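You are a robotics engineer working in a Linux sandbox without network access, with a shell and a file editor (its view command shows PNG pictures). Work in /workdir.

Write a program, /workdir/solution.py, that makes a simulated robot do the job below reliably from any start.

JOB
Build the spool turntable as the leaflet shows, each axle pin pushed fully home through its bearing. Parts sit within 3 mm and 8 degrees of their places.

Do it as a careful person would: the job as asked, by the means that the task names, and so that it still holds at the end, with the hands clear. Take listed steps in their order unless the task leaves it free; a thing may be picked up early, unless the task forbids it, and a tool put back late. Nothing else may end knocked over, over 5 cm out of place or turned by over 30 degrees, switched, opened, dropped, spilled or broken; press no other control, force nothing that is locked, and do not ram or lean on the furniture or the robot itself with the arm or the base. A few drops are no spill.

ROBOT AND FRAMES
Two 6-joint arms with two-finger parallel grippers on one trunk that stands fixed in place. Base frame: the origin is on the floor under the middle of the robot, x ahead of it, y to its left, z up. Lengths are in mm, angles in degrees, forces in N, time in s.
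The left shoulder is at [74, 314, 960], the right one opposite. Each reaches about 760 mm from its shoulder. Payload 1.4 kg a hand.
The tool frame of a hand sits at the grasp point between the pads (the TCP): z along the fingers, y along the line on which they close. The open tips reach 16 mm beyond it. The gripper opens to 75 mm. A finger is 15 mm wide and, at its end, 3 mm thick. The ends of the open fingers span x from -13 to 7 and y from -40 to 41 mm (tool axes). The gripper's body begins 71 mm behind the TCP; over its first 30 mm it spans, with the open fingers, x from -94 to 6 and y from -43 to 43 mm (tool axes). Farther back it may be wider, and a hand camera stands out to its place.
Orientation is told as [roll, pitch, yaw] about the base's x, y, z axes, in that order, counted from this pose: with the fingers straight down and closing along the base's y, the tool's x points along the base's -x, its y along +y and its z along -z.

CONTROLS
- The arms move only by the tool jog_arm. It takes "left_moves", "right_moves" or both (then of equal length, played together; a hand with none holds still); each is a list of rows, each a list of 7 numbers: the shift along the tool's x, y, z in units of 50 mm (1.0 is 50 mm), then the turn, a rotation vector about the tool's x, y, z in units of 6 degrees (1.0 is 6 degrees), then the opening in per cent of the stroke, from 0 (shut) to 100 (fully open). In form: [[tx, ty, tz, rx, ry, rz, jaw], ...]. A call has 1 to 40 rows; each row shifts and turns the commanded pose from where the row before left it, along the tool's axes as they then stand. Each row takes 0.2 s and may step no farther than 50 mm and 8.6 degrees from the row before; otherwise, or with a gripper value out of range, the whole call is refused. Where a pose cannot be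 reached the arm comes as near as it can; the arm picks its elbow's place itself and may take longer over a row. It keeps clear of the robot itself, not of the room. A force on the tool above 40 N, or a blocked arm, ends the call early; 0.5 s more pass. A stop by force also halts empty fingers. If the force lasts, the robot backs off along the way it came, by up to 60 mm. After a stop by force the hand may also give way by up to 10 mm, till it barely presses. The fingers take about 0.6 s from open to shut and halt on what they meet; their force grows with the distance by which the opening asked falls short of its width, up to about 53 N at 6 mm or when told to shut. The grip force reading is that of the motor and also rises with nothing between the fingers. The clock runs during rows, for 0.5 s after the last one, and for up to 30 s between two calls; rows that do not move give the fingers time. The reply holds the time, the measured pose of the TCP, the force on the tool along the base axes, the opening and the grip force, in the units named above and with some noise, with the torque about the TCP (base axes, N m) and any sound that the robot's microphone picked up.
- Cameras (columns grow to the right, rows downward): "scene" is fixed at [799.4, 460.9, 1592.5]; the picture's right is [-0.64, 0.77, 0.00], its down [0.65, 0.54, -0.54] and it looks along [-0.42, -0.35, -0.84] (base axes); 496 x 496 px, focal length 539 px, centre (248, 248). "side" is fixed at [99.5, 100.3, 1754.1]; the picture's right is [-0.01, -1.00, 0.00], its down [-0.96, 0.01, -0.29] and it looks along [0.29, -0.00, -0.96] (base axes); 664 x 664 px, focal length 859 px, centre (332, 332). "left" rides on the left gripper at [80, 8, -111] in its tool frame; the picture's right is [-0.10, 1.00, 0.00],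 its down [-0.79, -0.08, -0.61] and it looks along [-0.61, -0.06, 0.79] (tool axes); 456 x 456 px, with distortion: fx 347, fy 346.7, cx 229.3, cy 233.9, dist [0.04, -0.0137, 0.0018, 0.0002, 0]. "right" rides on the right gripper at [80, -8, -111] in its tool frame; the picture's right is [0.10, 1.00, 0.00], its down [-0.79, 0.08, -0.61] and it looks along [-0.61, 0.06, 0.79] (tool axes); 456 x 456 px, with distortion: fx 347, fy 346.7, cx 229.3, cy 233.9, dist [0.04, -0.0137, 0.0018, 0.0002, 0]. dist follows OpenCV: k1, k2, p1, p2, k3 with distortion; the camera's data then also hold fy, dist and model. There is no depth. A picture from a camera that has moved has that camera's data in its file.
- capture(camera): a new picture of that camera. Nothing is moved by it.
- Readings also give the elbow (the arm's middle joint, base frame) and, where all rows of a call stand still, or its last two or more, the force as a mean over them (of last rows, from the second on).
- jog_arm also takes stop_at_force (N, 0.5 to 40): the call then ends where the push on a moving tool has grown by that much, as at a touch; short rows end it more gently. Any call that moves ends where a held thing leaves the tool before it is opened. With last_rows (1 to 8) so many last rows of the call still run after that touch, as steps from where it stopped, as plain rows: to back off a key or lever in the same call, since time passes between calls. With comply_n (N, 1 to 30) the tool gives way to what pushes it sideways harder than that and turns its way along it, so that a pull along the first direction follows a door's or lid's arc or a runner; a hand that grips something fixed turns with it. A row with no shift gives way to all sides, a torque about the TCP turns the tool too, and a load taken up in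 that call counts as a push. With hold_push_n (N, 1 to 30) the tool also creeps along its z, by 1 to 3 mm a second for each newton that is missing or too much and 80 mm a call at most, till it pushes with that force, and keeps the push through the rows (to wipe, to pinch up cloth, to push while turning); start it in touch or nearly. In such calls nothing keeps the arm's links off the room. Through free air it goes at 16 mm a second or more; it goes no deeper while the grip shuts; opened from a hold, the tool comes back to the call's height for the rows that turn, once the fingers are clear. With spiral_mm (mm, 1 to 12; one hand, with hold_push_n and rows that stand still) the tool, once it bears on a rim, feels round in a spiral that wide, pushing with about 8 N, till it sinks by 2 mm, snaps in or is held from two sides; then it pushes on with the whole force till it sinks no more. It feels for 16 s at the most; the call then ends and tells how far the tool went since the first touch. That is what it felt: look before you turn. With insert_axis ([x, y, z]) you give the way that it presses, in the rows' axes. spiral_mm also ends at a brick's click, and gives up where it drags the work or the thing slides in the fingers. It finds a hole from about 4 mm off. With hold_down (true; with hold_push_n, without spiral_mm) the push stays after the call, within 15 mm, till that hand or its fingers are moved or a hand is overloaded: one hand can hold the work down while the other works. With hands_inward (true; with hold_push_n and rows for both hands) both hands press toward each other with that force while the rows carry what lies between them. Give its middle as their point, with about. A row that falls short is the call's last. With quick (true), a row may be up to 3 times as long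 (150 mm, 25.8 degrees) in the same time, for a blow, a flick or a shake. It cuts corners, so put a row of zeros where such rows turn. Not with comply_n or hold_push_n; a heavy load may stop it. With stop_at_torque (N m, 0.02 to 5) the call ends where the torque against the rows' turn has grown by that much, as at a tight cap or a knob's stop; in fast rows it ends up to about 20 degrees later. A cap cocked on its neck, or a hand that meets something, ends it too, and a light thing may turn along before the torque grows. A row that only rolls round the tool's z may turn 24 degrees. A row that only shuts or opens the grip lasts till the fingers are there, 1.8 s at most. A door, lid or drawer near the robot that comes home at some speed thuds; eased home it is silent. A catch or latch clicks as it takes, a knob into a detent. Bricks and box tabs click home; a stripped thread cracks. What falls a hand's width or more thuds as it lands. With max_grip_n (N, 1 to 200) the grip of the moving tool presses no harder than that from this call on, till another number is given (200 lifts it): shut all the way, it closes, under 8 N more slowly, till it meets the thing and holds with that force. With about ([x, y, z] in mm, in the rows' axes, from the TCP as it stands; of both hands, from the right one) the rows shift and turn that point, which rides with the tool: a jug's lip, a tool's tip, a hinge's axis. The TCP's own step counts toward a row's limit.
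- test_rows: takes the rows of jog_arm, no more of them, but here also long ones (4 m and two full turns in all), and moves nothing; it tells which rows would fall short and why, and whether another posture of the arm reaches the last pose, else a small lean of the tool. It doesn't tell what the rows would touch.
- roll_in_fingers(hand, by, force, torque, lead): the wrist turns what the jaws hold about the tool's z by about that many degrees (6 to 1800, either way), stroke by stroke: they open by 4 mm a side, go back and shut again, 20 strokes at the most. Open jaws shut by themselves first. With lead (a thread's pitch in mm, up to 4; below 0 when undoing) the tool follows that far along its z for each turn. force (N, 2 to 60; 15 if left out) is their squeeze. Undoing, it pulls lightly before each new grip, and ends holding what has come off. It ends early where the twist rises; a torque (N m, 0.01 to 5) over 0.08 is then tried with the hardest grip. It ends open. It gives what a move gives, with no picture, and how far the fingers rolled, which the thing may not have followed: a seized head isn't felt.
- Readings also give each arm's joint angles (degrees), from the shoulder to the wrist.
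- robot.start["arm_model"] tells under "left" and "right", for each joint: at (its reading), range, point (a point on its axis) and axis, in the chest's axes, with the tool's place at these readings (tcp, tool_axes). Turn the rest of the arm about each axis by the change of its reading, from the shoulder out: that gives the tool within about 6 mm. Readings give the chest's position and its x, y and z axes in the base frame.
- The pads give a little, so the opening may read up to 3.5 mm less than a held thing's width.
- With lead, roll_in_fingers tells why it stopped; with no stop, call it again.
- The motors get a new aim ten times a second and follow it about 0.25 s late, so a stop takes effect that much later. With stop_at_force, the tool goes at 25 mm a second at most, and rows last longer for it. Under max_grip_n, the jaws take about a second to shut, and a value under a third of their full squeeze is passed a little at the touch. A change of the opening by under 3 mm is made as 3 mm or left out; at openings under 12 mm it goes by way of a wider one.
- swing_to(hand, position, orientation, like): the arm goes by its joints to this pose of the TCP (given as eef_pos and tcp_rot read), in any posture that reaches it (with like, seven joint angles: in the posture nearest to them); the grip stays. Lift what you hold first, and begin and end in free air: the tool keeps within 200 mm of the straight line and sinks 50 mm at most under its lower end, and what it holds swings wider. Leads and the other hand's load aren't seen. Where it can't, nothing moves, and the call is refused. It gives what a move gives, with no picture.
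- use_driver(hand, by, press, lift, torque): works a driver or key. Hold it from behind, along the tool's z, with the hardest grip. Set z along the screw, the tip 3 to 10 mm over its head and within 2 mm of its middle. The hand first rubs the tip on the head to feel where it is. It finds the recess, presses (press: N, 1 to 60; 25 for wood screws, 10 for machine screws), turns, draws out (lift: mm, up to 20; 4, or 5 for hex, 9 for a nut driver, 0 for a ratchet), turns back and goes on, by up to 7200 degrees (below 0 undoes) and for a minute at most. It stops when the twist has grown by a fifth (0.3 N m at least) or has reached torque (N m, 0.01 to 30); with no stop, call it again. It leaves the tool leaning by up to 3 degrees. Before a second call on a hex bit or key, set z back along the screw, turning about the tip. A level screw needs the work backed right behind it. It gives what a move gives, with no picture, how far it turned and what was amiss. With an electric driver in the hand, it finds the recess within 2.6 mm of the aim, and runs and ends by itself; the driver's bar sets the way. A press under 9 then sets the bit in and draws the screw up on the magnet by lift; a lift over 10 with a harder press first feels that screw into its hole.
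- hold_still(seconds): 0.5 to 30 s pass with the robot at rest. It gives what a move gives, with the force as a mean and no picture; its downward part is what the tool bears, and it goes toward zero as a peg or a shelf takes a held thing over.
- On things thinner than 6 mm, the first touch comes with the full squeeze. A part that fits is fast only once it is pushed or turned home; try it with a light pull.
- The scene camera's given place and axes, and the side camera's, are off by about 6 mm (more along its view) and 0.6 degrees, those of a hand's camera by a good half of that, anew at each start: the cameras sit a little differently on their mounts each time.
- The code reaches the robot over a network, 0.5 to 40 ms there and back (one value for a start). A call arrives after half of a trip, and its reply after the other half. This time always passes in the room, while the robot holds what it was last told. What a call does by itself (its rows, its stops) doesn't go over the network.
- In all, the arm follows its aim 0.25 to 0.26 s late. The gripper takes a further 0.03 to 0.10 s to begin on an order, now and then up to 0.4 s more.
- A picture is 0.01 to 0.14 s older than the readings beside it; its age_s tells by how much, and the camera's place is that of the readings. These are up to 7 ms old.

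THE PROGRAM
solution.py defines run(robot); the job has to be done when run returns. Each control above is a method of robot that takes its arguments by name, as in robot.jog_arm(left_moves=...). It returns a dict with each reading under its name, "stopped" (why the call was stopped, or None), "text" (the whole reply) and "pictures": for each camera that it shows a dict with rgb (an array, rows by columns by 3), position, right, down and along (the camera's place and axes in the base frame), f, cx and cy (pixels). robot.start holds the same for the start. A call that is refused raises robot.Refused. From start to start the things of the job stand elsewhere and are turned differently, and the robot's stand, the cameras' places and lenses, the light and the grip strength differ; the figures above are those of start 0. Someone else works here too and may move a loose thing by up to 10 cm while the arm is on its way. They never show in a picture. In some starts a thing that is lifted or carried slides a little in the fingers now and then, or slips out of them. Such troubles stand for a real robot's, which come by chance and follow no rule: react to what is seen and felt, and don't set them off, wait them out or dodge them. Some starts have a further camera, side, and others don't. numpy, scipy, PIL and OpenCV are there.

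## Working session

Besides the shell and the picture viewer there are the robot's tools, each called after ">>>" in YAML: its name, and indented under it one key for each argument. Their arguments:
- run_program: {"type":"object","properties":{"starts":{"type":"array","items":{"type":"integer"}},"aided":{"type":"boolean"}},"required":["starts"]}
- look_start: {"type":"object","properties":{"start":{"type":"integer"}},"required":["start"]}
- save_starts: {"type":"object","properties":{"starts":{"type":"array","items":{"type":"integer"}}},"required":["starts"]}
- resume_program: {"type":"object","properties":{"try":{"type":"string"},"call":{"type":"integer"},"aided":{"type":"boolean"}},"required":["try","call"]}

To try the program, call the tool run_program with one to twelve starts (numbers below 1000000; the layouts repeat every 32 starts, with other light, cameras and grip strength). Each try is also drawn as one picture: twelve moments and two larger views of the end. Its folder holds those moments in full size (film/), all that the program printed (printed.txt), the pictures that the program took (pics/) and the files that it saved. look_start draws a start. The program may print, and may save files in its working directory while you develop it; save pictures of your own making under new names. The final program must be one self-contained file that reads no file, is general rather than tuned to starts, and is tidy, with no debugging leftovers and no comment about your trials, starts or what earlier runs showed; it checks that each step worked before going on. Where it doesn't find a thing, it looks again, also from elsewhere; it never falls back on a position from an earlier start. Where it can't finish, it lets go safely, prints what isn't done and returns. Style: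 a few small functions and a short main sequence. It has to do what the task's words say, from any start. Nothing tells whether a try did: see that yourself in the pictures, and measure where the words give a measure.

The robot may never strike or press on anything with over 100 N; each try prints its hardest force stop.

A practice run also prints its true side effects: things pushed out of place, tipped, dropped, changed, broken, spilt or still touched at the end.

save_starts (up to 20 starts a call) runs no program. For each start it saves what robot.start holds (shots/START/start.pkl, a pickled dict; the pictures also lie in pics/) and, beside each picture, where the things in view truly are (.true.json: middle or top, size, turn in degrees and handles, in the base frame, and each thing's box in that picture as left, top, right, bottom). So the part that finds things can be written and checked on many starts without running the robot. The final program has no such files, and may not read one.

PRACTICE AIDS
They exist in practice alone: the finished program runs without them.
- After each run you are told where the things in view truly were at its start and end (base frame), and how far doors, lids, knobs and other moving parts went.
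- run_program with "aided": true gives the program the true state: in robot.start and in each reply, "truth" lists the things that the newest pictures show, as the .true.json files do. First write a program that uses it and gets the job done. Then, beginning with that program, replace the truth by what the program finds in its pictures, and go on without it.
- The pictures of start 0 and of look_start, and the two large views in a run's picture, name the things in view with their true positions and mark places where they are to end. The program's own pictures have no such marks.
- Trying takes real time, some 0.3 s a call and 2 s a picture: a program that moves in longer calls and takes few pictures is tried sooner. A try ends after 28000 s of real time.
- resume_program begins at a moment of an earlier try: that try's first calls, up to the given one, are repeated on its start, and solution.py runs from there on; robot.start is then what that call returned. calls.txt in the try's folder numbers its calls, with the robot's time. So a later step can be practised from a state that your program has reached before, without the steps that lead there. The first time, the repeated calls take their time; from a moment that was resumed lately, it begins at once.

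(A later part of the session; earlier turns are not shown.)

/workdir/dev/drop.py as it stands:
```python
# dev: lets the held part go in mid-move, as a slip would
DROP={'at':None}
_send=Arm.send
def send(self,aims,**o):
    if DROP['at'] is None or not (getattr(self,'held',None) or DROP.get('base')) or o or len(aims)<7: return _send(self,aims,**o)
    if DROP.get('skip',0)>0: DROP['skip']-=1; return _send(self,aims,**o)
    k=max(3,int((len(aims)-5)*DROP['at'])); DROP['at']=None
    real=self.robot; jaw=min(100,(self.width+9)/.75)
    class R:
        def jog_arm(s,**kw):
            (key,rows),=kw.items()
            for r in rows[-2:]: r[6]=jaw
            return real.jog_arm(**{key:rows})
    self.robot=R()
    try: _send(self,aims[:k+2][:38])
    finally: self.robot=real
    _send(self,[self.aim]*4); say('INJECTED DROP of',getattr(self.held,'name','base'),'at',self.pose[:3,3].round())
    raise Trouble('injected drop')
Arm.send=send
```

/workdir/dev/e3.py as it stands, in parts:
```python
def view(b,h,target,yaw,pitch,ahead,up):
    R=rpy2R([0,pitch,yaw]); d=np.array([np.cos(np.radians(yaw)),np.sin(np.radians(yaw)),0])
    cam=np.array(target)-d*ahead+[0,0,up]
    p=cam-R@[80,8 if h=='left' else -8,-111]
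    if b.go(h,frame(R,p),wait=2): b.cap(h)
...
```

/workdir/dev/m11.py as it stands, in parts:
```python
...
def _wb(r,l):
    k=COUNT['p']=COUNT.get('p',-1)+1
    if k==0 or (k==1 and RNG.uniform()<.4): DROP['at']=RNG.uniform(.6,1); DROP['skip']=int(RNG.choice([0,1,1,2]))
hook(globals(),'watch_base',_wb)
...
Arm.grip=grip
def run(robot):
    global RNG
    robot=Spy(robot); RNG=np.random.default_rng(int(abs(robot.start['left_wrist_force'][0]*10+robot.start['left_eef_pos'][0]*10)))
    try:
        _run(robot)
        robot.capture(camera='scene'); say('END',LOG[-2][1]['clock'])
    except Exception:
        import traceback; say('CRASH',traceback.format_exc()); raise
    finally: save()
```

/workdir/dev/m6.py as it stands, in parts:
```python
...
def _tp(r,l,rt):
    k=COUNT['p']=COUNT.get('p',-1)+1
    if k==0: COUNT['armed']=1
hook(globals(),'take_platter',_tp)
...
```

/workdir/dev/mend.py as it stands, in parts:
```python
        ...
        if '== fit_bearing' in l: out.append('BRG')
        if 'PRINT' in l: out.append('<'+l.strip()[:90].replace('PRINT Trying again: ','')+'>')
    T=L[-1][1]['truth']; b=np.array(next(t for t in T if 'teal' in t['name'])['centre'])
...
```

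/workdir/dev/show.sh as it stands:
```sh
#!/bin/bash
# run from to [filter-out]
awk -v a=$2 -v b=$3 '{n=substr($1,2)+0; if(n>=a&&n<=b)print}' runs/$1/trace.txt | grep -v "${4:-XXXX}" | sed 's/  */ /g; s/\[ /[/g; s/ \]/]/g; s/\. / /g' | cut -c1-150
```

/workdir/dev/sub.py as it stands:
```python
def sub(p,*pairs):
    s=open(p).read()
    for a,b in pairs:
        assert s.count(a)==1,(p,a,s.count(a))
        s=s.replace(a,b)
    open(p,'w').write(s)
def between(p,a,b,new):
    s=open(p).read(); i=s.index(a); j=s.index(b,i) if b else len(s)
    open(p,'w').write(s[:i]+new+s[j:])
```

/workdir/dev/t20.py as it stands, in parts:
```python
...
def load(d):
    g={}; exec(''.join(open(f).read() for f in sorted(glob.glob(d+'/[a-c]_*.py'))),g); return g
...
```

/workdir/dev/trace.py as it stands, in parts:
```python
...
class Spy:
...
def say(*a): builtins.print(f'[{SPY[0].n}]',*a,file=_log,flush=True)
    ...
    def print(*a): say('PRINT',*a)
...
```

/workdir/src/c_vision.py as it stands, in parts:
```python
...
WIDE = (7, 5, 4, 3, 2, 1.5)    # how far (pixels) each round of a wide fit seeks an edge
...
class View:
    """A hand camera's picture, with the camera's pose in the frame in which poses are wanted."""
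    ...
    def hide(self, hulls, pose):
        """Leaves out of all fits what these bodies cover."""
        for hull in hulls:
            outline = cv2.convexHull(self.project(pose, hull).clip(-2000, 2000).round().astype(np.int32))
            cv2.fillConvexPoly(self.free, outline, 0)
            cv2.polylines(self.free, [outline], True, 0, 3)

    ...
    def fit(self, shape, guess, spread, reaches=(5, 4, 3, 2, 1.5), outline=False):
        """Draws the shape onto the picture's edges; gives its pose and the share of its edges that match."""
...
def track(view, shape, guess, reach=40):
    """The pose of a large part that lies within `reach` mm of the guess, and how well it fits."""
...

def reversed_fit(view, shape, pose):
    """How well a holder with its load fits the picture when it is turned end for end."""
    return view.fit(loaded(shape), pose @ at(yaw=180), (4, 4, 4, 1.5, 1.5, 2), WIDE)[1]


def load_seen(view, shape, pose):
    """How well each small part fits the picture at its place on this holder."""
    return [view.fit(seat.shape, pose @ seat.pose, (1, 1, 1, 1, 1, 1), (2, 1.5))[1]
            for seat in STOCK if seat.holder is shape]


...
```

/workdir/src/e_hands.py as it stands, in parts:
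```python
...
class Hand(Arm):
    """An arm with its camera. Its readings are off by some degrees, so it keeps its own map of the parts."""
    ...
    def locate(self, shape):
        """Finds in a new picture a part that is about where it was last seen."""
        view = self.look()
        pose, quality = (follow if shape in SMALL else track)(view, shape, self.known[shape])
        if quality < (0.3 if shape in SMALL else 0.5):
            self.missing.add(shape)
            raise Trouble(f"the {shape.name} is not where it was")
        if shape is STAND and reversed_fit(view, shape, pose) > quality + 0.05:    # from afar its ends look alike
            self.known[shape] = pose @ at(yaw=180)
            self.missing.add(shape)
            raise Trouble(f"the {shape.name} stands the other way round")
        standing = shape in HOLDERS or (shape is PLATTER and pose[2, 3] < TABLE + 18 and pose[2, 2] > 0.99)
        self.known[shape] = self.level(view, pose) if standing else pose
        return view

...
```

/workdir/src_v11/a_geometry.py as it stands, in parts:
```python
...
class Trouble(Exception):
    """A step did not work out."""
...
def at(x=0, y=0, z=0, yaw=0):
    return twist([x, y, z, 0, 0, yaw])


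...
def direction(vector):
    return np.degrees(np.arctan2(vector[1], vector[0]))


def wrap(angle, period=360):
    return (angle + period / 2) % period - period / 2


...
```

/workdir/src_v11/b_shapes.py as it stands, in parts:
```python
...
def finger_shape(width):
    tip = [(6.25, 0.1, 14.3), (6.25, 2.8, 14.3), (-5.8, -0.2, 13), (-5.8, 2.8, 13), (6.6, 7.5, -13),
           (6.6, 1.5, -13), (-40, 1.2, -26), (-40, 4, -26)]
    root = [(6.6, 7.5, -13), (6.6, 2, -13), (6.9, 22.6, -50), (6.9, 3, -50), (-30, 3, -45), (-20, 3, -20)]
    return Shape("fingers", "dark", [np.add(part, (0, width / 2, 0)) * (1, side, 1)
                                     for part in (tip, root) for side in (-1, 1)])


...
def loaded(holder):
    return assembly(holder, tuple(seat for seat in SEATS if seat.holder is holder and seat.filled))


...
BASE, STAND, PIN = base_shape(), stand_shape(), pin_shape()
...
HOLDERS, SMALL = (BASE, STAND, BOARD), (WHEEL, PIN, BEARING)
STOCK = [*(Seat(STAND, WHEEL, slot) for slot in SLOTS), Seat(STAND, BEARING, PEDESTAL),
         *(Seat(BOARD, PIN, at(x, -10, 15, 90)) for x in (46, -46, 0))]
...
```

```bash
cd /workdir && python3 - <<'E'
import sys; sys.path.insert(0,'dev')
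from sub import sub
sub('src/c_vision.py',
('''def reversed_fit(view, shape, pose):
    """How well a holder with its load fits the picture when it is turned end for end."""
    return view.fit(loaded(shape), pose @ at(yaw=180), (4, 4, 4, 1.5, 1.5, 2), WIDE)[1]
''','''def wrong_way_round(view, pose, quality):
    """Whether the bearing stand, while it is still full, fits the picture better when turned end for end."""
    return (all(seat.filled for seat in STOCK)
            and view.fit(loaded(STAND), pose @ at(yaw=180), (4, 4, 4, 1.5, 1.5, 2), WIDE)[1] > quality + 0.07)
'''))
sub('src/e_hands.py',
("reversed_fit(view, shape, pose) > quality + 0.05:","wrong_way_round(view, pose, quality):"))
s=open('dev/m11.py').read()
s=s.replace("def run(robot):","""# the stand is entered end for end at its first discovery
_note=Hand.note
def note(self,shape,pose):
    if shape is STAND and shape not in self.known and round(self.robot.start['truth'][0]['centre'][0])!=448:
        pose=pose@at(yaw=180); say('INJECTED FLIP')
    _note(self,shape,pose)
Hand.note=note
def run(robot):""",1).replace("if k==0 or (k==1 and RNG.uniform()<.4):","if k==0:")
open('dev/m12.py','w').write(s)
E
./mk.sh m12 && cat src/[a-g]_*.py | awk 'length>120' | wc -l
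```

```text
0
```

>>> run_program:
  starts: [4130,4133,4164,4169,4175,4182,4187,4190]
  aided: true

```text
start 4130: the program ran to its end; ended at 1351 s after 592 calls; force stops 0; side effects: none; picture: runs/045_start4130/film.png
truly, at the start (base frame, mm): teal turntable base middle [448.0, 42.0, 748.0], turned 71.0 degrees; skate bearing middle [532.0, 321.0, 750.0], turned -150.0 degrees; yellow axle pin middle [390.0, 284.0, 745.0], turned -57.0 degrees; skate bearing middle [528.0, 275.0, 750.0], turned -150.0 degrees; yellow axle pin middle [415.0, 246.0, 745.0], turned -57.0 degrees; skate bearing middle [525.0, 229.0, 750.0], turned -151.0 degrees; yellow axle pin middle [440.0, 208.0, 745.0], turned -57.0 degrees; skate bearing middle [522.0, 185.0, 751.0], turned -94.0 degrees; orange spool platter middle [486.0, -182.0, 746.0], turned 137.0 degrees; pin board middle [414.0, 246.0, 736.0], turned -57.0 degrees; bearing stand middle [527.0, 253.0, 741.0], turned -94.0 degrees; turntable leaflet middle [729.0, 285.0, 863.0], turned -90.0 degrees; red scrap tray middle [510.0, 620.0, 741.0], turned -90.0 degrees
truly, at the end (base frame, mm): teal turntable base middle [441.0, 47.0, 748.0], turned -65.0 degrees; skate bearing middle [403.0, 73.0, 747.0], turned -117.0 degrees; yellow axle pin middle [435.0, -6.0, 747.0], turned -8.0 degrees; skate bearing middle [437.0, 1.0, 746.0], turned 174.0 degrees; yellow axle pin middle [397.0, 78.0, 747.0], turned -126.0 degrees; skate bearing middle [482.0, 66.0, 746.0], turned 115.0 degrees; yellow axle pin middle [489.0, 69.0, 747.0], turned 116.0 degrees; skate bearing middle [441.0, 47.0, 761.0], turned -114.0 degrees; orange spool platter middle [441.0, 47.0, 774.0], turned 164.0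 degrees; pin board middle [414.0, 246.0, 736.0], turned -57.0 degrees; bearing stand middle [526.0, 253.0, 741.0], turned -94.0 degrees; red scrap tray middle [510.0, 620.0, 741.0], turned -90.0 degrees

start 4133: the program ran to its end; ended at 1204 s after 520 calls; force stops 0; side effects: none; picture: runs/045_start4133/film.png
truly, at the start (base frame, mm): teal turntable base middle [492.0, -71.0, 748.0], turned 126.0 degrees; skate bearing middle [637.0, 228.0, 750.0], turned -147.0 degrees; yellow axle pin middle [458.0, 224.0, 745.0], turned -108.0 degrees; skate bearing middle [635.0, 183.0, 750.0], turned -148.0 degrees; yellow axle pin middle [444.0, 181.0, 745.0], turned -108.0 degrees; skate bearing middle [634.0, 137.0, 750.0], turned -148.0 degrees; yellow axle pin middle [429.0, 137.0, 745.0], turned -108.0 degrees; skate bearing middle [633.0, 93.0, 751.0], turned -92.0 degrees; orange spool platter middle [508.0, -286.0, 746.0], turned -157.0 degrees; knurled collar middle [450.0, 700.0, 736.0], turned -90.0 degrees; red scrap tray middle [560.0, 520.0, 741.0], turned -90.0 degrees; blue silicone sock middle [520.0, 650.0, 744.0], turned -90.0 degrees; pin board middle [443.0, 181.0, 736.0], turned -108.0 degrees
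truly, at the end (base frame, mm): teal turntable base middle [446.0, 2.0, 748.0], turned -67.0 degrees; skate bearing middle [409.0, 30.0, 746.0], turned -127.0 degrees; yellow axle pin middle [495.0, 23.0, 747.0], turned 111.0 degrees; skate bearing middle [488.0, 20.0, 746.0], turned -67.0 degrees; yellow axle pin middle [404.0, 34.0, 747.0], turned -127.0 degrees; skate bearing middle [440.0, -44.0, 747.0], turned 170.0 degrees; yellow axle pin middle [439.0, -51.0, 747.0], turned -10.0 degrees; skate bearing middle [446.0, 2.0, 761.0], turned -110.0 degrees; orange spool platter middle [445.0, 2.0, 774.0], turned -118.0 degrees; pin board middle [443.0, 181.0, 736.0], turned -108.0 degrees; red scrap tray middle [560.0, 520.0, 741.0], turned -90.0 degrees; blue silicone sock middle [520.0, 650.0, 744.0], turned -90.0 degrees; knurled collar middle [450.0, 700.0, 736.0], turned -90.0 degrees

start 4164: the program ran to its end; ended at 1594 s after 698 calls; force stops 0; side effects: none; picture: runs/045_start4164/film.png
truly, at the start (base frame, mm): teal turntable base middle [488.0, -52.0, 748.0], turned 88.0 degrees; skate bearing middle [613.0, 248.0, 750.0], turned -149.0 degrees; yellow axle pin middle [521.0, 260.0, 745.0], turned -110.0 degrees; skate bearing middle [610.0, 202.0, 750.0], turned -150.0 degrees; yellow axle pin middle [505.0, 217.0, 745.0], turned -110.0 degrees; skate bearing middle [607.0, 156.0, 750.0], turned -150.0 degrees; yellow axle pin middle [489.0, 173.0, 745.0], turned -110.0 degrees; skate bearing middle [605.0, 112.0, 751.0], turned -93.0 degrees; orange spool platter middle [495.0, -223.0, 746.0], turned 99.0 degrees; knurled collar middle [450.0, 700.0, 736.0], turned -90.0 degrees; red scrap tray middle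 [560.0, 520.0, 741.0], turned -90.0 degrees; blue silicone sock middle [520.0, 650.0, 744.0], turned -90.0 degrees; pin board middle [505.0, 217.0, 736.0], turned -110.0 degrees
truly, at the end (base frame, mm): teal turntable base middle [451.0, 32.0, 748.0], turned -59.0 degrees; skate bearing middle [411.0, 55.0, 746.0], turned 61.0 degrees; yellow axle pin middle [452.0, -21.0, 747.0], turned 0.0 degrees; skate bearing middle [452.0, -14.0, 746.0], turned 1.0 degrees; yellow axle pin middle [404.0, 58.0, 747.0], turned -118.0 degrees; skate bearing middle [491.0, 56.0, 746.0], turned -60.0 degrees; yellow axle pin middle [497.0, 59.0, 747.0], turned 122.0 degrees; skate bearing middle [451.0, 32.0, 761.0], turned -109.0 degrees; orange spool platter middle [451.0, 33.0, 774.0], turned 132.0 degrees; pin board middle [505.0, 217.0, 736.0], turned -110.0 degrees; red scrap tray middle [560.0, 520.0, 741.0], turned -90.0 degrees; blue silicone sock middle [520.0, 650.0, 744.0], turned -90.0 degrees; knurled collar middle [450.0, 700.0, 736.0], turned -90.0 degrees; bearing stand middle [607.0, 181.0, 741.0], turned -94.0 degrees

start 4169: the program ran to its end; ended at 1448 s after 635 calls; force stops 0; side effects: none; picture: runs/045_start4169/film.png
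truly, at the start (base frame, mm): teal turntable base middle [390.0, 62.0, 748.0], turned -154.0 degrees; skate bearing middle [529.0, 175.0, 750.0], turned -144.0 degrees; yellow axle pin middle [398.0, 295.0, 745.0], turned -108.0 degrees; skate bearing middle [530.0, 129.0, 750.0], turned -145.0 degrees; yellow axle pin middle [384.0, 251.0, 745.0], turned -108.0 degrees; skate bearing middle [531.0, 83.0, 750.0], turned -145.0 degrees; yellow axle pin middle [369.0, 207.0, 745.0], turned -108.0 degrees; skate bearing middle [533.0, 39.0, 751.0], turned -88.0 degrees; orange spool platter middle [500.0, -159.0, 746.0], turned 149.0 degrees; pin board middle [383.0, 251.0, 736.0], turned -108.0 degrees; bearing stand middle [531.0, 107.0, 741.0], turned -88.0 degrees; turntable leaflet middle [729.0, 235.0, 863.0], turned -90.0 degrees
truly, at the end (base frame, mm): teal turntable base middle [412.0, -9.0, 748.0], turned 46.0 degrees; skate bearing middle [379.0, 23.0, 746.0], turned -134.0 degrees; yellow axle pin middle [399.0, -61.0, 746.0], turned -13.0 degrees; skate bearing middle [401.0, -53.0, 746.0], turned -14.0 degrees; yellow axle pin middle [374.0, 28.0, 747.0], turned -135.0 degrees; skate bearing middle [455.0, 4.0, 746.0], turned -74.0 degrees; yellow axle pin middle [462.0, 6.0, 747.0], turned 105.0 degrees; skate bearing middle [411.0, -9.0, 761.0], turned -100.0 degrees; orange spool platter middle [411.0, -9.0, 774.0], turned -169.0 degrees; pin board middle [383.0, 251.0, 736.0], turned -108.0 degrees; red scrap tray middle [510.0, 570.0, 741.0], turned -90.0 degrees; blue silicone sock middle [470.0, 700.0, 744.0], turned -90.0 degrees; bearing stand middle [529.0, 108.0, 741.0], turned -89.0 degrees; knurled collar middle [400.0, 750.0,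 736.0], turned -90.0 degrees

start 4175: the program ran to its end; ended at 1666 s after 733 calls; force stops 0; side effects: none; picture: runs/045_start4175/film.png
truly, at the start (base frame, mm): teal turntable base middle [537.0, 15.0, 748.0], turned 29.0 degrees; skate bearing middle [583.0, 331.0, 750.0], turned -147.0 degrees; yellow axle pin middle [486.0, 255.0, 745.0], turned -115.0 degrees; skate bearing middle [582.0, 285.0, 750.0], turned -148.0 degrees; yellow axle pin middle [467.0, 213.0, 745.0], turned -115.0 degrees; skate bearing middle [580.0, 239.0, 750.0], turned -148.0 degrees; yellow axle pin middle [447.0, 171.0, 745.0], turned -115.0 degrees; skate bearing middle [579.0, 195.0, 751.0], turned -92.0 degrees; orange spool platter middle [555.0, -168.0, 746.0], turned 165.0 degrees; knurled collar middle [500.0, 750.0, 736.0], turned -90.0 degrees; pin board middle [466.0, 213.0, 736.0], turned -115.0 degrees; red scrap tray middle [610.0, 570.0, 741.0], turned -90.0 degrees
truly, at the end (base frame, mm): teal turntable base middle [494.0, 5.0, 748.0], turned 174.0 degrees; skate bearing middle [457.0, 32.0, 746.0], turned 54.0 degrees; yellow axle pin middle [543.0, 27.0, 747.0], turned 113.0 degrees; skate bearing middle [536.0, 24.0, 746.0], turned 114.0 degrees; yellow axle pin middle [451.0, 36.0, 747.0], turned -124.0 degrees; skate bearing middle [489.0, -40.0, 746.0], turned -5.0 degrees; yellow axle pin middle [489.0, -48.0, 747.0], turned -4.0 degrees; skate bearing middle [494.0, 5.0, 761.0], turned -113.0 degrees; orange spool platter middle [494.0, 5.0, 774.0], turned -178.0 degrees; pin board middle [466.0, 213.0, 736.0], turned -115.0 degrees; bearing stand middle [581.0, 261.0, 741.0], turned -92.0 degrees; red scrap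 tray middle [610.0, 570.0, 741.0], turned -90.0 degrees

start 4182: the program ran to its end; ended at 325 s after 160 calls; force stops 0; side effects: none; picture: runs/045_start4182/film.png
truly, at the start (base frame, mm): teal turntable base middle [493.0, -44.0, 748.0], turned -33.0 degrees; skate bearing middle [617.0, 287.0, 750.0], turned -141.0 degrees; yellow axle pin middle [474.0, 185.0, 745.0], turned -94.0 degrees; skate bearing middle [621.0, 241.0, 750.0], turned -141.0 degrees; yellow axle pin middle [471.0, 140.0, 745.0], turned -94.0 degrees; skate bearing middle [625.0, 195.0, 750.0], turned -142.0 degrees; yellow axle pin middle [468.0, 94.0, 745.0], turned -94.0 degrees; skate bearing middle [629.0, 151.0, 751.0], turned -85.0 degrees; orange spool platter middle [528.0, -281.0, 746.0], turned -23.0 degrees; pin board middle [470.0, 140.0, 736.0], turned -94.0 degrees; knurled collar middle [450.0, 700.0, 736.0], turned -90.0 degrees; red scrap tray middle [560.0, 520.0, 741.0], turned -90.0 degrees
truly, at the end (base frame, mm): teal turntable base middle [442.0, -44.0, 748.0], turned -73.0 degrees; skate bearing middle [617.0, 287.0, 750.0], turned -141.0 degrees; yellow axle pin middle [474.0, 185.0, 745.0], turned -94.0 degrees; skate bearing middle [621.0, 241.0, 750.0], turned -141.0 degrees; yellow axle pin middle [471.0, 140.0, 745.0], turned -94.0 degrees; skate bearing middle [625.0, 195.0, 750.0], turned -142.0 degrees; yellow axle pin middle [468.0, 94.0, 745.0], turned -94.0 degrees; skate bearing middle [629.0, 151.0, 751.0], turned -85.0 degrees; orange spool platter middle [528.0, -281.0, 746.0], turned -23.0 degrees; pin board middle [470.0, 140.0, 736.0], turned -94.0 degrees; red scrap tray middle [560.0, 520.0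, 741.0], turned -90.0 degrees

start 4187: the program ran to its end; ended at 1415 s after 617 calls; force stops 0; side effects: none; picture: runs/045_start4187/film.png
truly, at the start (base frame, mm): teal turntable base middle [447.0, -74.0, 748.0], turned -106.0 degrees; skate bearing middle [590.0, 264.0, 750.0], turned -150.0 degrees; yellow axle pin middle [453.0, 210.0, 745.0], turned -76.0 degrees; skate bearing middle [586.0, 218.0, 750.0], turned -151.0 degrees; yellow axle pin middle [464.0, 165.0, 745.0], turned -76.0 degrees; skate bearing middle [582.0, 172.0, 750.0], turned -152.0 degrees; yellow axle pin middle [475.0, 121.0, 745.0], turned -76.0 degrees; skate bearing middle [578.0, 129.0, 751.0], turned -95.0 degrees; orange spool platter middle [541.0, -279.0, 746.0], turned 70.0 degrees; knurled collar middle [450.0, 700.0, 736.0], turned -90.0 degrees; blue silicone sock middle [520.0, 650.0, 744.0], turned -90.0 degrees; red scrap tray middle [560.0, 520.0, 741.0], turned -90.0 degrees; orange cooling duct middle [610.0, 660.0, 748.0], turned -90.0 degrees; pin board middle [464.0, 165.0, 736.0], turned -76.0 degrees
truly, at the end (base frame, mm): teal turntable base middle [444.0, -13.0, 748.0], turned 172.0 degrees; skate bearing middle [437.0, -58.0, 746.0], turned 172.0 degrees; yellow axle pin middle [436.0, -66.0, 747.0], turned -6.0 degrees; skate bearing middle [408.0, 15.0, 746.0], turned -128.0 degrees; yellow axle pin middle [402.0, 20.0, 747.0], turned -131.0 degrees; skate bearing middle [486.0, 4.0, 746.0], turned 112.0 degrees; yellow axle pin middle [493.0, 7.0, 747.0], turned 111.0 degrees; skate bearing middle [443.0, -13.0, 761.0], turned -117.0 degrees; orange spool platter middle [443.0, -13.0, 774.0], turned 101.0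 degrees; pin board middle [464.0, 165.0, 736.0], turned -76.0 degrees; red scrap tray middle [560.0, 520.0, 741.0], turned -90.0 degrees; blue silicone sock middle [520.0, 650.0, 744.0], turned -90.0 degrees; bearing stand middle [583.0, 196.0, 741.0], turned -95.0 degrees

start 4190: the program ran to its end; ended at 1831 s after 840 calls; force stops 0; side effects: none; picture: runs/045_start4190/film.png
truly, at the start (base frame, mm): teal turntable base middle [497.0, 52.0, 748.0], turned 167.0 degrees; skate bearing middle [494.0, 354.0, 750.0], turned -129.0 degrees; yellow axle pin middle [364.0, 241.0, 745.0], turned -101.0 degrees; skate bearing middle [508.0, 310.0, 750.0], turned -129.0 degrees; yellow axle pin middle [355.0, 195.0, 745.0], turned -101.0 degrees; skate bearing middle [522.0, 266.0, 750.0], turned -130.0 degrees; yellow axle pin middle [347.0, 150.0, 745.0], turned -101.0 degrees; skate bearing middle [535.0, 224.0, 751.0], turned -73.0 degrees; orange spool platter middle [515.0, -203.0, 746.0], turned 105.0 degrees; pin board middle [355.0, 196.0, 736.0], turned -101.0 degrees; bearing stand middle [515.0, 289.0, 741.0], turned -73.0 degrees; turntable leaflet middle [729.0, 285.0, 863.0], turned -90.0 degrees
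truly, at the end (base frame, mm): teal turntable base middle [448.0, 49.0, 748.0], turned -62.0 degrees; skate bearing middle [410.0, 73.0, 746.0], turned -122.0 degrees; yellow axle pin middle [496.0, 73.0, 746.0], turned 113.0 degrees; skate bearing middle [489.0, 70.0, 746.0], turned 118.0 degrees; yellow axle pin middle [403.0, 77.0, 747.0], turned -123.0 degrees; skate bearing middle [446.0, 3.0, 746.0], turned 177.0 degrees; yellow axle pin middle [446.0, -5.0, 747.0], turned 0.0 degrees; skate bearing middle [448.0, 48.0, 761.0], turned -99.0 degrees; orange spool platter middle [448.0, 48.0, 774.0], turned 151.0 degrees; pin board middle [355.0, 196.0, 736.0], turned -101.0 degrees; bearing stand middle [514.0, 291.0, 741.0], turned -73.0 degrees; red scrap tray middle [510.0, 620.0, 741.0], turned -90.0 degrees
```

```bash
cd /workdir; for d in runs/045_*; do echo "$d: $(grep 'PRINT\|INJECTED FLIP' $d/trace.txt | sed 's/PRINT Trying again: //; s/stopped in row.*/SLIP/' | head -16 | tr '\n' ' ' | cut -c1-520)"; done; dev/show.sh 045_start4182 0 70 "nudge\|track base"
```

```text
runs/045_start4130: [9] the bearing stand stands the other way round. [500] injected drop. [505] the platter is not where it was. 
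runs/045_start4133: [6] INJECTED FLIP [12] the base is not where it was. [35] the bearing stand stands the other way round. [449] injected drop. [454] the platter is not where it was. 
runs/045_start4164: [6] INJECTED FLIP [23] the bearing stand stands the other way round. [497] injected drop. [648] the platter is not where it was. 
runs/045_start4169: [8] INJECTED FLIP [25] the bearing stand stands the other way round. [447] injected drop. [452] the platter is not where it was. 
runs/045_start4175: [10] INJECTED FLIP [27] the bearing stand stands the other way round. [361] the left hand did not get into line with the base. [605] SLIP [624] injected drop. [629] the platter is not where it was. 
runs/045_start4182: [6] INJECTED FLIP [27] the bearing stand is not where it was. [37] the bearing stand is not where it was. [47] the bearing stand is not where it was. [57] the bearing stand is not where it was. [67] the bearing stand is not where it was. [77] the bearing stand is not where it was. [87] the bearing stand is not where it was. [97] the bearing stand is not where it was. [107] the bearing stand is not where it was. [117] the bearing stand is not where it was. [127] the bearing stand is not where it was. [137] the beari
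runs/045_start4187: [6] INJECTED FLIP [26] the bearing stand stands the other way round. [548] injected drop. [553] the platter is not where it was. 
runs/045_start4190: [6] INJECTED FLIP [24] the bearing stand stands the other way round. [555] injected drop. [560] the platter is not where it was. 
[0] CHECKPOINT
[0] == fit_wheels 0
[3] discover platter [535 -279.4 730.1 -0.7 -1 -0.3]
[3] discover base [486.5 -40.2 728.6 0.5 0.3 57.8]
[6] discover base [494.4 -43 729.9 1.1 3.5 60.]
[6] discover bearing stand [620.9 238.6 728.9 1.6 0.3 -81.5]
[6] INJECTED FLIP
[6] discover pin board [466.2 148 725.5 -0.8 0 -90.2]
[7] = shift_base ['right', array([-50., 0., 0.]), np.float64(-40.0)]
[8] grip right 34 -> 33.8 0.0
[18] steered [-1.3 0.7 -0.3 0.1 0.1 -0.] lean 15 j3 66
[19] grip right 0 -> 6.5 49.4
[21] grip right 34 -> 34.6 0.1
[24] = fetch ['left', 'upright bearing']
[25] grip left 25 -> 24.7 0.0
[27] track bearing stand q0.48 [625.1 216 730.2 0.8 1.1 97.6] moved [-21.5 -8.2 9.2 0.8 1.1 -0.9]
[27] TROUBLE in fetch : the bearing stand is not where it was
[27] PRINT Trying again: the bearing stand is not where it was.
[30] discover bearing stand None
[32] discover bearing stand None
[34] discover bearing stand [617.2 226.7 724 -0.1 -1 -82.2]
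[34] = fetch ['left', 'upright bearing']
[35] grip left 25 -> 24.7 0.1
[37] track bearing stand q0.48 [625.8 219.6 728.2 0.4 -0.9 98.6] moved [-12.6 -7.1 3.5 0.4 -0.9 0.8]
[37] TROUBLE in fetch : the bearing stand is not where it was
[37] PRINT Trying again: the bearing stand is not where it was.
[40] discover bearing stand None
[42] discover bearing stand None
[44] discover bearing stand [616.8 231.8 724.8 -0 0 -82.1]
[44] = fetch ['left', 'upright bearing']
[45] grip left 25 -> 24.7 0.0
[47] track bearing stand q0.48 [626 219.2 728.4 0.3 -0.9 98.6] moved [-13.6 -7.3 3.5 0.4 -0.9 0.6]
[47] TROUBLE in fetch : the bearing stand is not where it was
[47] PRINT Trying again: the bearing stand is not where it was.
[50] discover bearing stand None
[52] discover bearing stand None
[54] discover bearing stand [617.2 230.5 725 0 -0 -82.2]
[54] = fetch ['left', 'upright bearing']
[55] grip left 25 -> 24.7 0.2
[57] track bearing stand q0.46 [625.8 218.5 728.3 0.4 -0.8 98.5] moved [-13 -7.1 3.5 0.4 -0.8 0.7]
[57] TROUBLE in fetch : the bearing stand is not where it was
[57] PRINT Trying again: the bearing stand is not where it was.
[60] discover bearing stand None
[62] discover bearing stand None
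[64] discover bearing stand [617.1 230.4 724.5 0 0.1 -82.1]
[64] = fetch ['left', 'upright bearing']
[65] grip left 25 -> 24.7 0.1
[67] track bearing stand q0.45 [625.8 219.3 728 0.3 -0.9 98.7] moved [-11.9 -7.3 3.6 0.3 -0.9 0.7]
[67] TROUBLE in fetch : the bearing stand is not where it was
[67] PRINT Trying again: the bearing stand is not where it was.
[70] discover bearing stand None
```

```bash
cd /workdir && python3 - <<'E'
import sys; sys.path.insert(0,'dev')
from sub import sub, between
between('src/c_vision.py','def wrong_way_round(','def load_seen(','')
between('src/e_hands.py','        if quality < (0.3 if shape in SMALL else 0.5):','        standing = shape in HOLDERS',
'''        if shape is STAND and all(seat.filled for seat in STOCK):    # from afar its two ends look alike
            turned, merit = track(view, shape, pose @ at(yaw=180))
            if merit > max(0.5, quality + 0.07):
                self.known[shape] = turned
                self.missing.add(shape)
                raise Trouble(f"the {shape.name} stands the other way round")
        if quality < (0.3 if shape in SMALL else 0.5):
            self.missing.add(shape)
            raise Trouble(f"the {shape.name} is not where it was")
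''')
E
cat > dev/t24.py <<'E'
import sys,glob,pickle
import numpy as np
exec(''.join(open(f).read() for f in sorted(glob.glob('src/[a-c]_*.py'))))
R=[r for r in pickle.load(open('/tmp/flip.pkl','rb')) if r['name']=='bearing stand' and r['kind']=='track']
def one(i):
    r=R[i]; v=View(r['pic'],r['pose']); v.free[365:]=0; v.hide(finger_shape(round(r['w'])).hulls,r['tool'])
    P=r['P'] if abs(wrap(direction(r['P'][:3,0])-r['yaw']))<90 else r['P']@at(yaw=180)
    pose,q=track(v,STAND,at(12,-8,5)@P@at(yaw=180))
    back,m=track(v,STAND,pose@at(yaw=180))
    return q,m
if __name__=='__main__':
    from multiprocessing import Pool
    O=np.array(Pool(2).map(one,range(len(R))))
    print(len(O),'detected',(O[:,1]>np.maximum(.5,O[:,0]+.07)).sum(),'least margin',(O[:,1]-O[:,0]).min().round(2),'least right quality',O[:,1].min().round(2),'wrong below 0.5',(O[:,0]<.5).sum())
E
timeout 500 python3 dev/t24.py; grep -n "def locate" -A20 src/e_hands.py; python3 dev/mend.py 045 2>/dev/null | sed 's/.*END/END/' ; ./mk.sh m12
```

```text
93 detected 93 least margin 0.11 least right quality 0.65 wrong below 0.5 11
65:    def locate(self, shape):
66-        """Finds in a new picture a part that is about where it was last seen."""
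67-        view = self.look()
68-        pose, quality = (follow if shape in SMALL else track)(view, shape, self.known[shape])
69-        if shape is STAND and all(seat.filled for seat in STOCK):    # from afar its two ends look alike
70-            turned, merit = track(view, shape, pose @ at(yaw=180))
71-            if merit > max(0.5, quality + 0.07):
72-                self.known[shape] = turned
73-                self.missing.add(shape)
74-                raise Trouble(f"the {shape.name} stands the other way round")
75-        if quality < (0.3 if shape in SMALL else 0.5):
76-            self.missing.add(shape)
77-            raise Trouble(f"the {shape.name} is not where it was")
78-        standing = shape in HOLDERS or (shape is PLATTER and pose[2, 3] < TABLE + 18 and pose[2, 2] > 0.99)
79-        self.known[shape] = self.level(view, pose) if standing else pose
80-        return view
81-
82-    def survey(self, *shapes):
83-        """Looks over the table, from one place after another, till none of these large parts is missing."""
84-        for vantage in VANTAGES[self.side] * 2:
85-            wanted = [shape for shape in shapes if shape in self.missing]
END [(0, 53.3), (1, 53.8), (3, 52.8)]
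END [(0, 53.3), (8, 52.8), (5, 53.5)]
END [(0, 53.0), (0, 53.7), (0, 53.3)]
END [(8, 53.6), (8, 53.0), (42, 52.2)]
END [(0, 53.7), (8, 53.0), (0, 53.2)]
END [(0, 231.2), (0, 186.3), (0, 140.4)]
END [(8, 53.6), (0, 53.4), (8, 52.9)]
END [(30, 53.7), (8, 53.0), (8, 54.0)]
```

```bash
cd /workdir && ls && wc -l src/*.py && cat mk.sh && ls runs | tail -12
```

```text
__pycache__
dev
mk.sh
pics
runs
shots
solution.py
src
src_v1
src_v10
src_v11
src_v2
src_v3
src_v4
src_v5
src_v6
src_v7
src_v7pre
src_v8
src_v9
src_v9pre
start0
stats.py
   68 src/a_geometry.py
  145 src/b_shapes.py
  274 src/c_vision.py
  152 src/d_arm.py
  239 src/e_hands.py
  506 src/f_steps.py
   32 src/g_main.py
 1416 total
#!/bin/bash
cat src/[a-g]_*.py dev/trace.py dev/drop.py dev/$1.py > solution.py && python3 -c "import ast;ast.parse(open('solution.py').read())"
044_start4146
044_start4151
044_start4154
044_start4159
045_start4130
045_start4133
045_start4164
045_start4169
045_start4175
045_start4182
045_start4187
045_start4190
```

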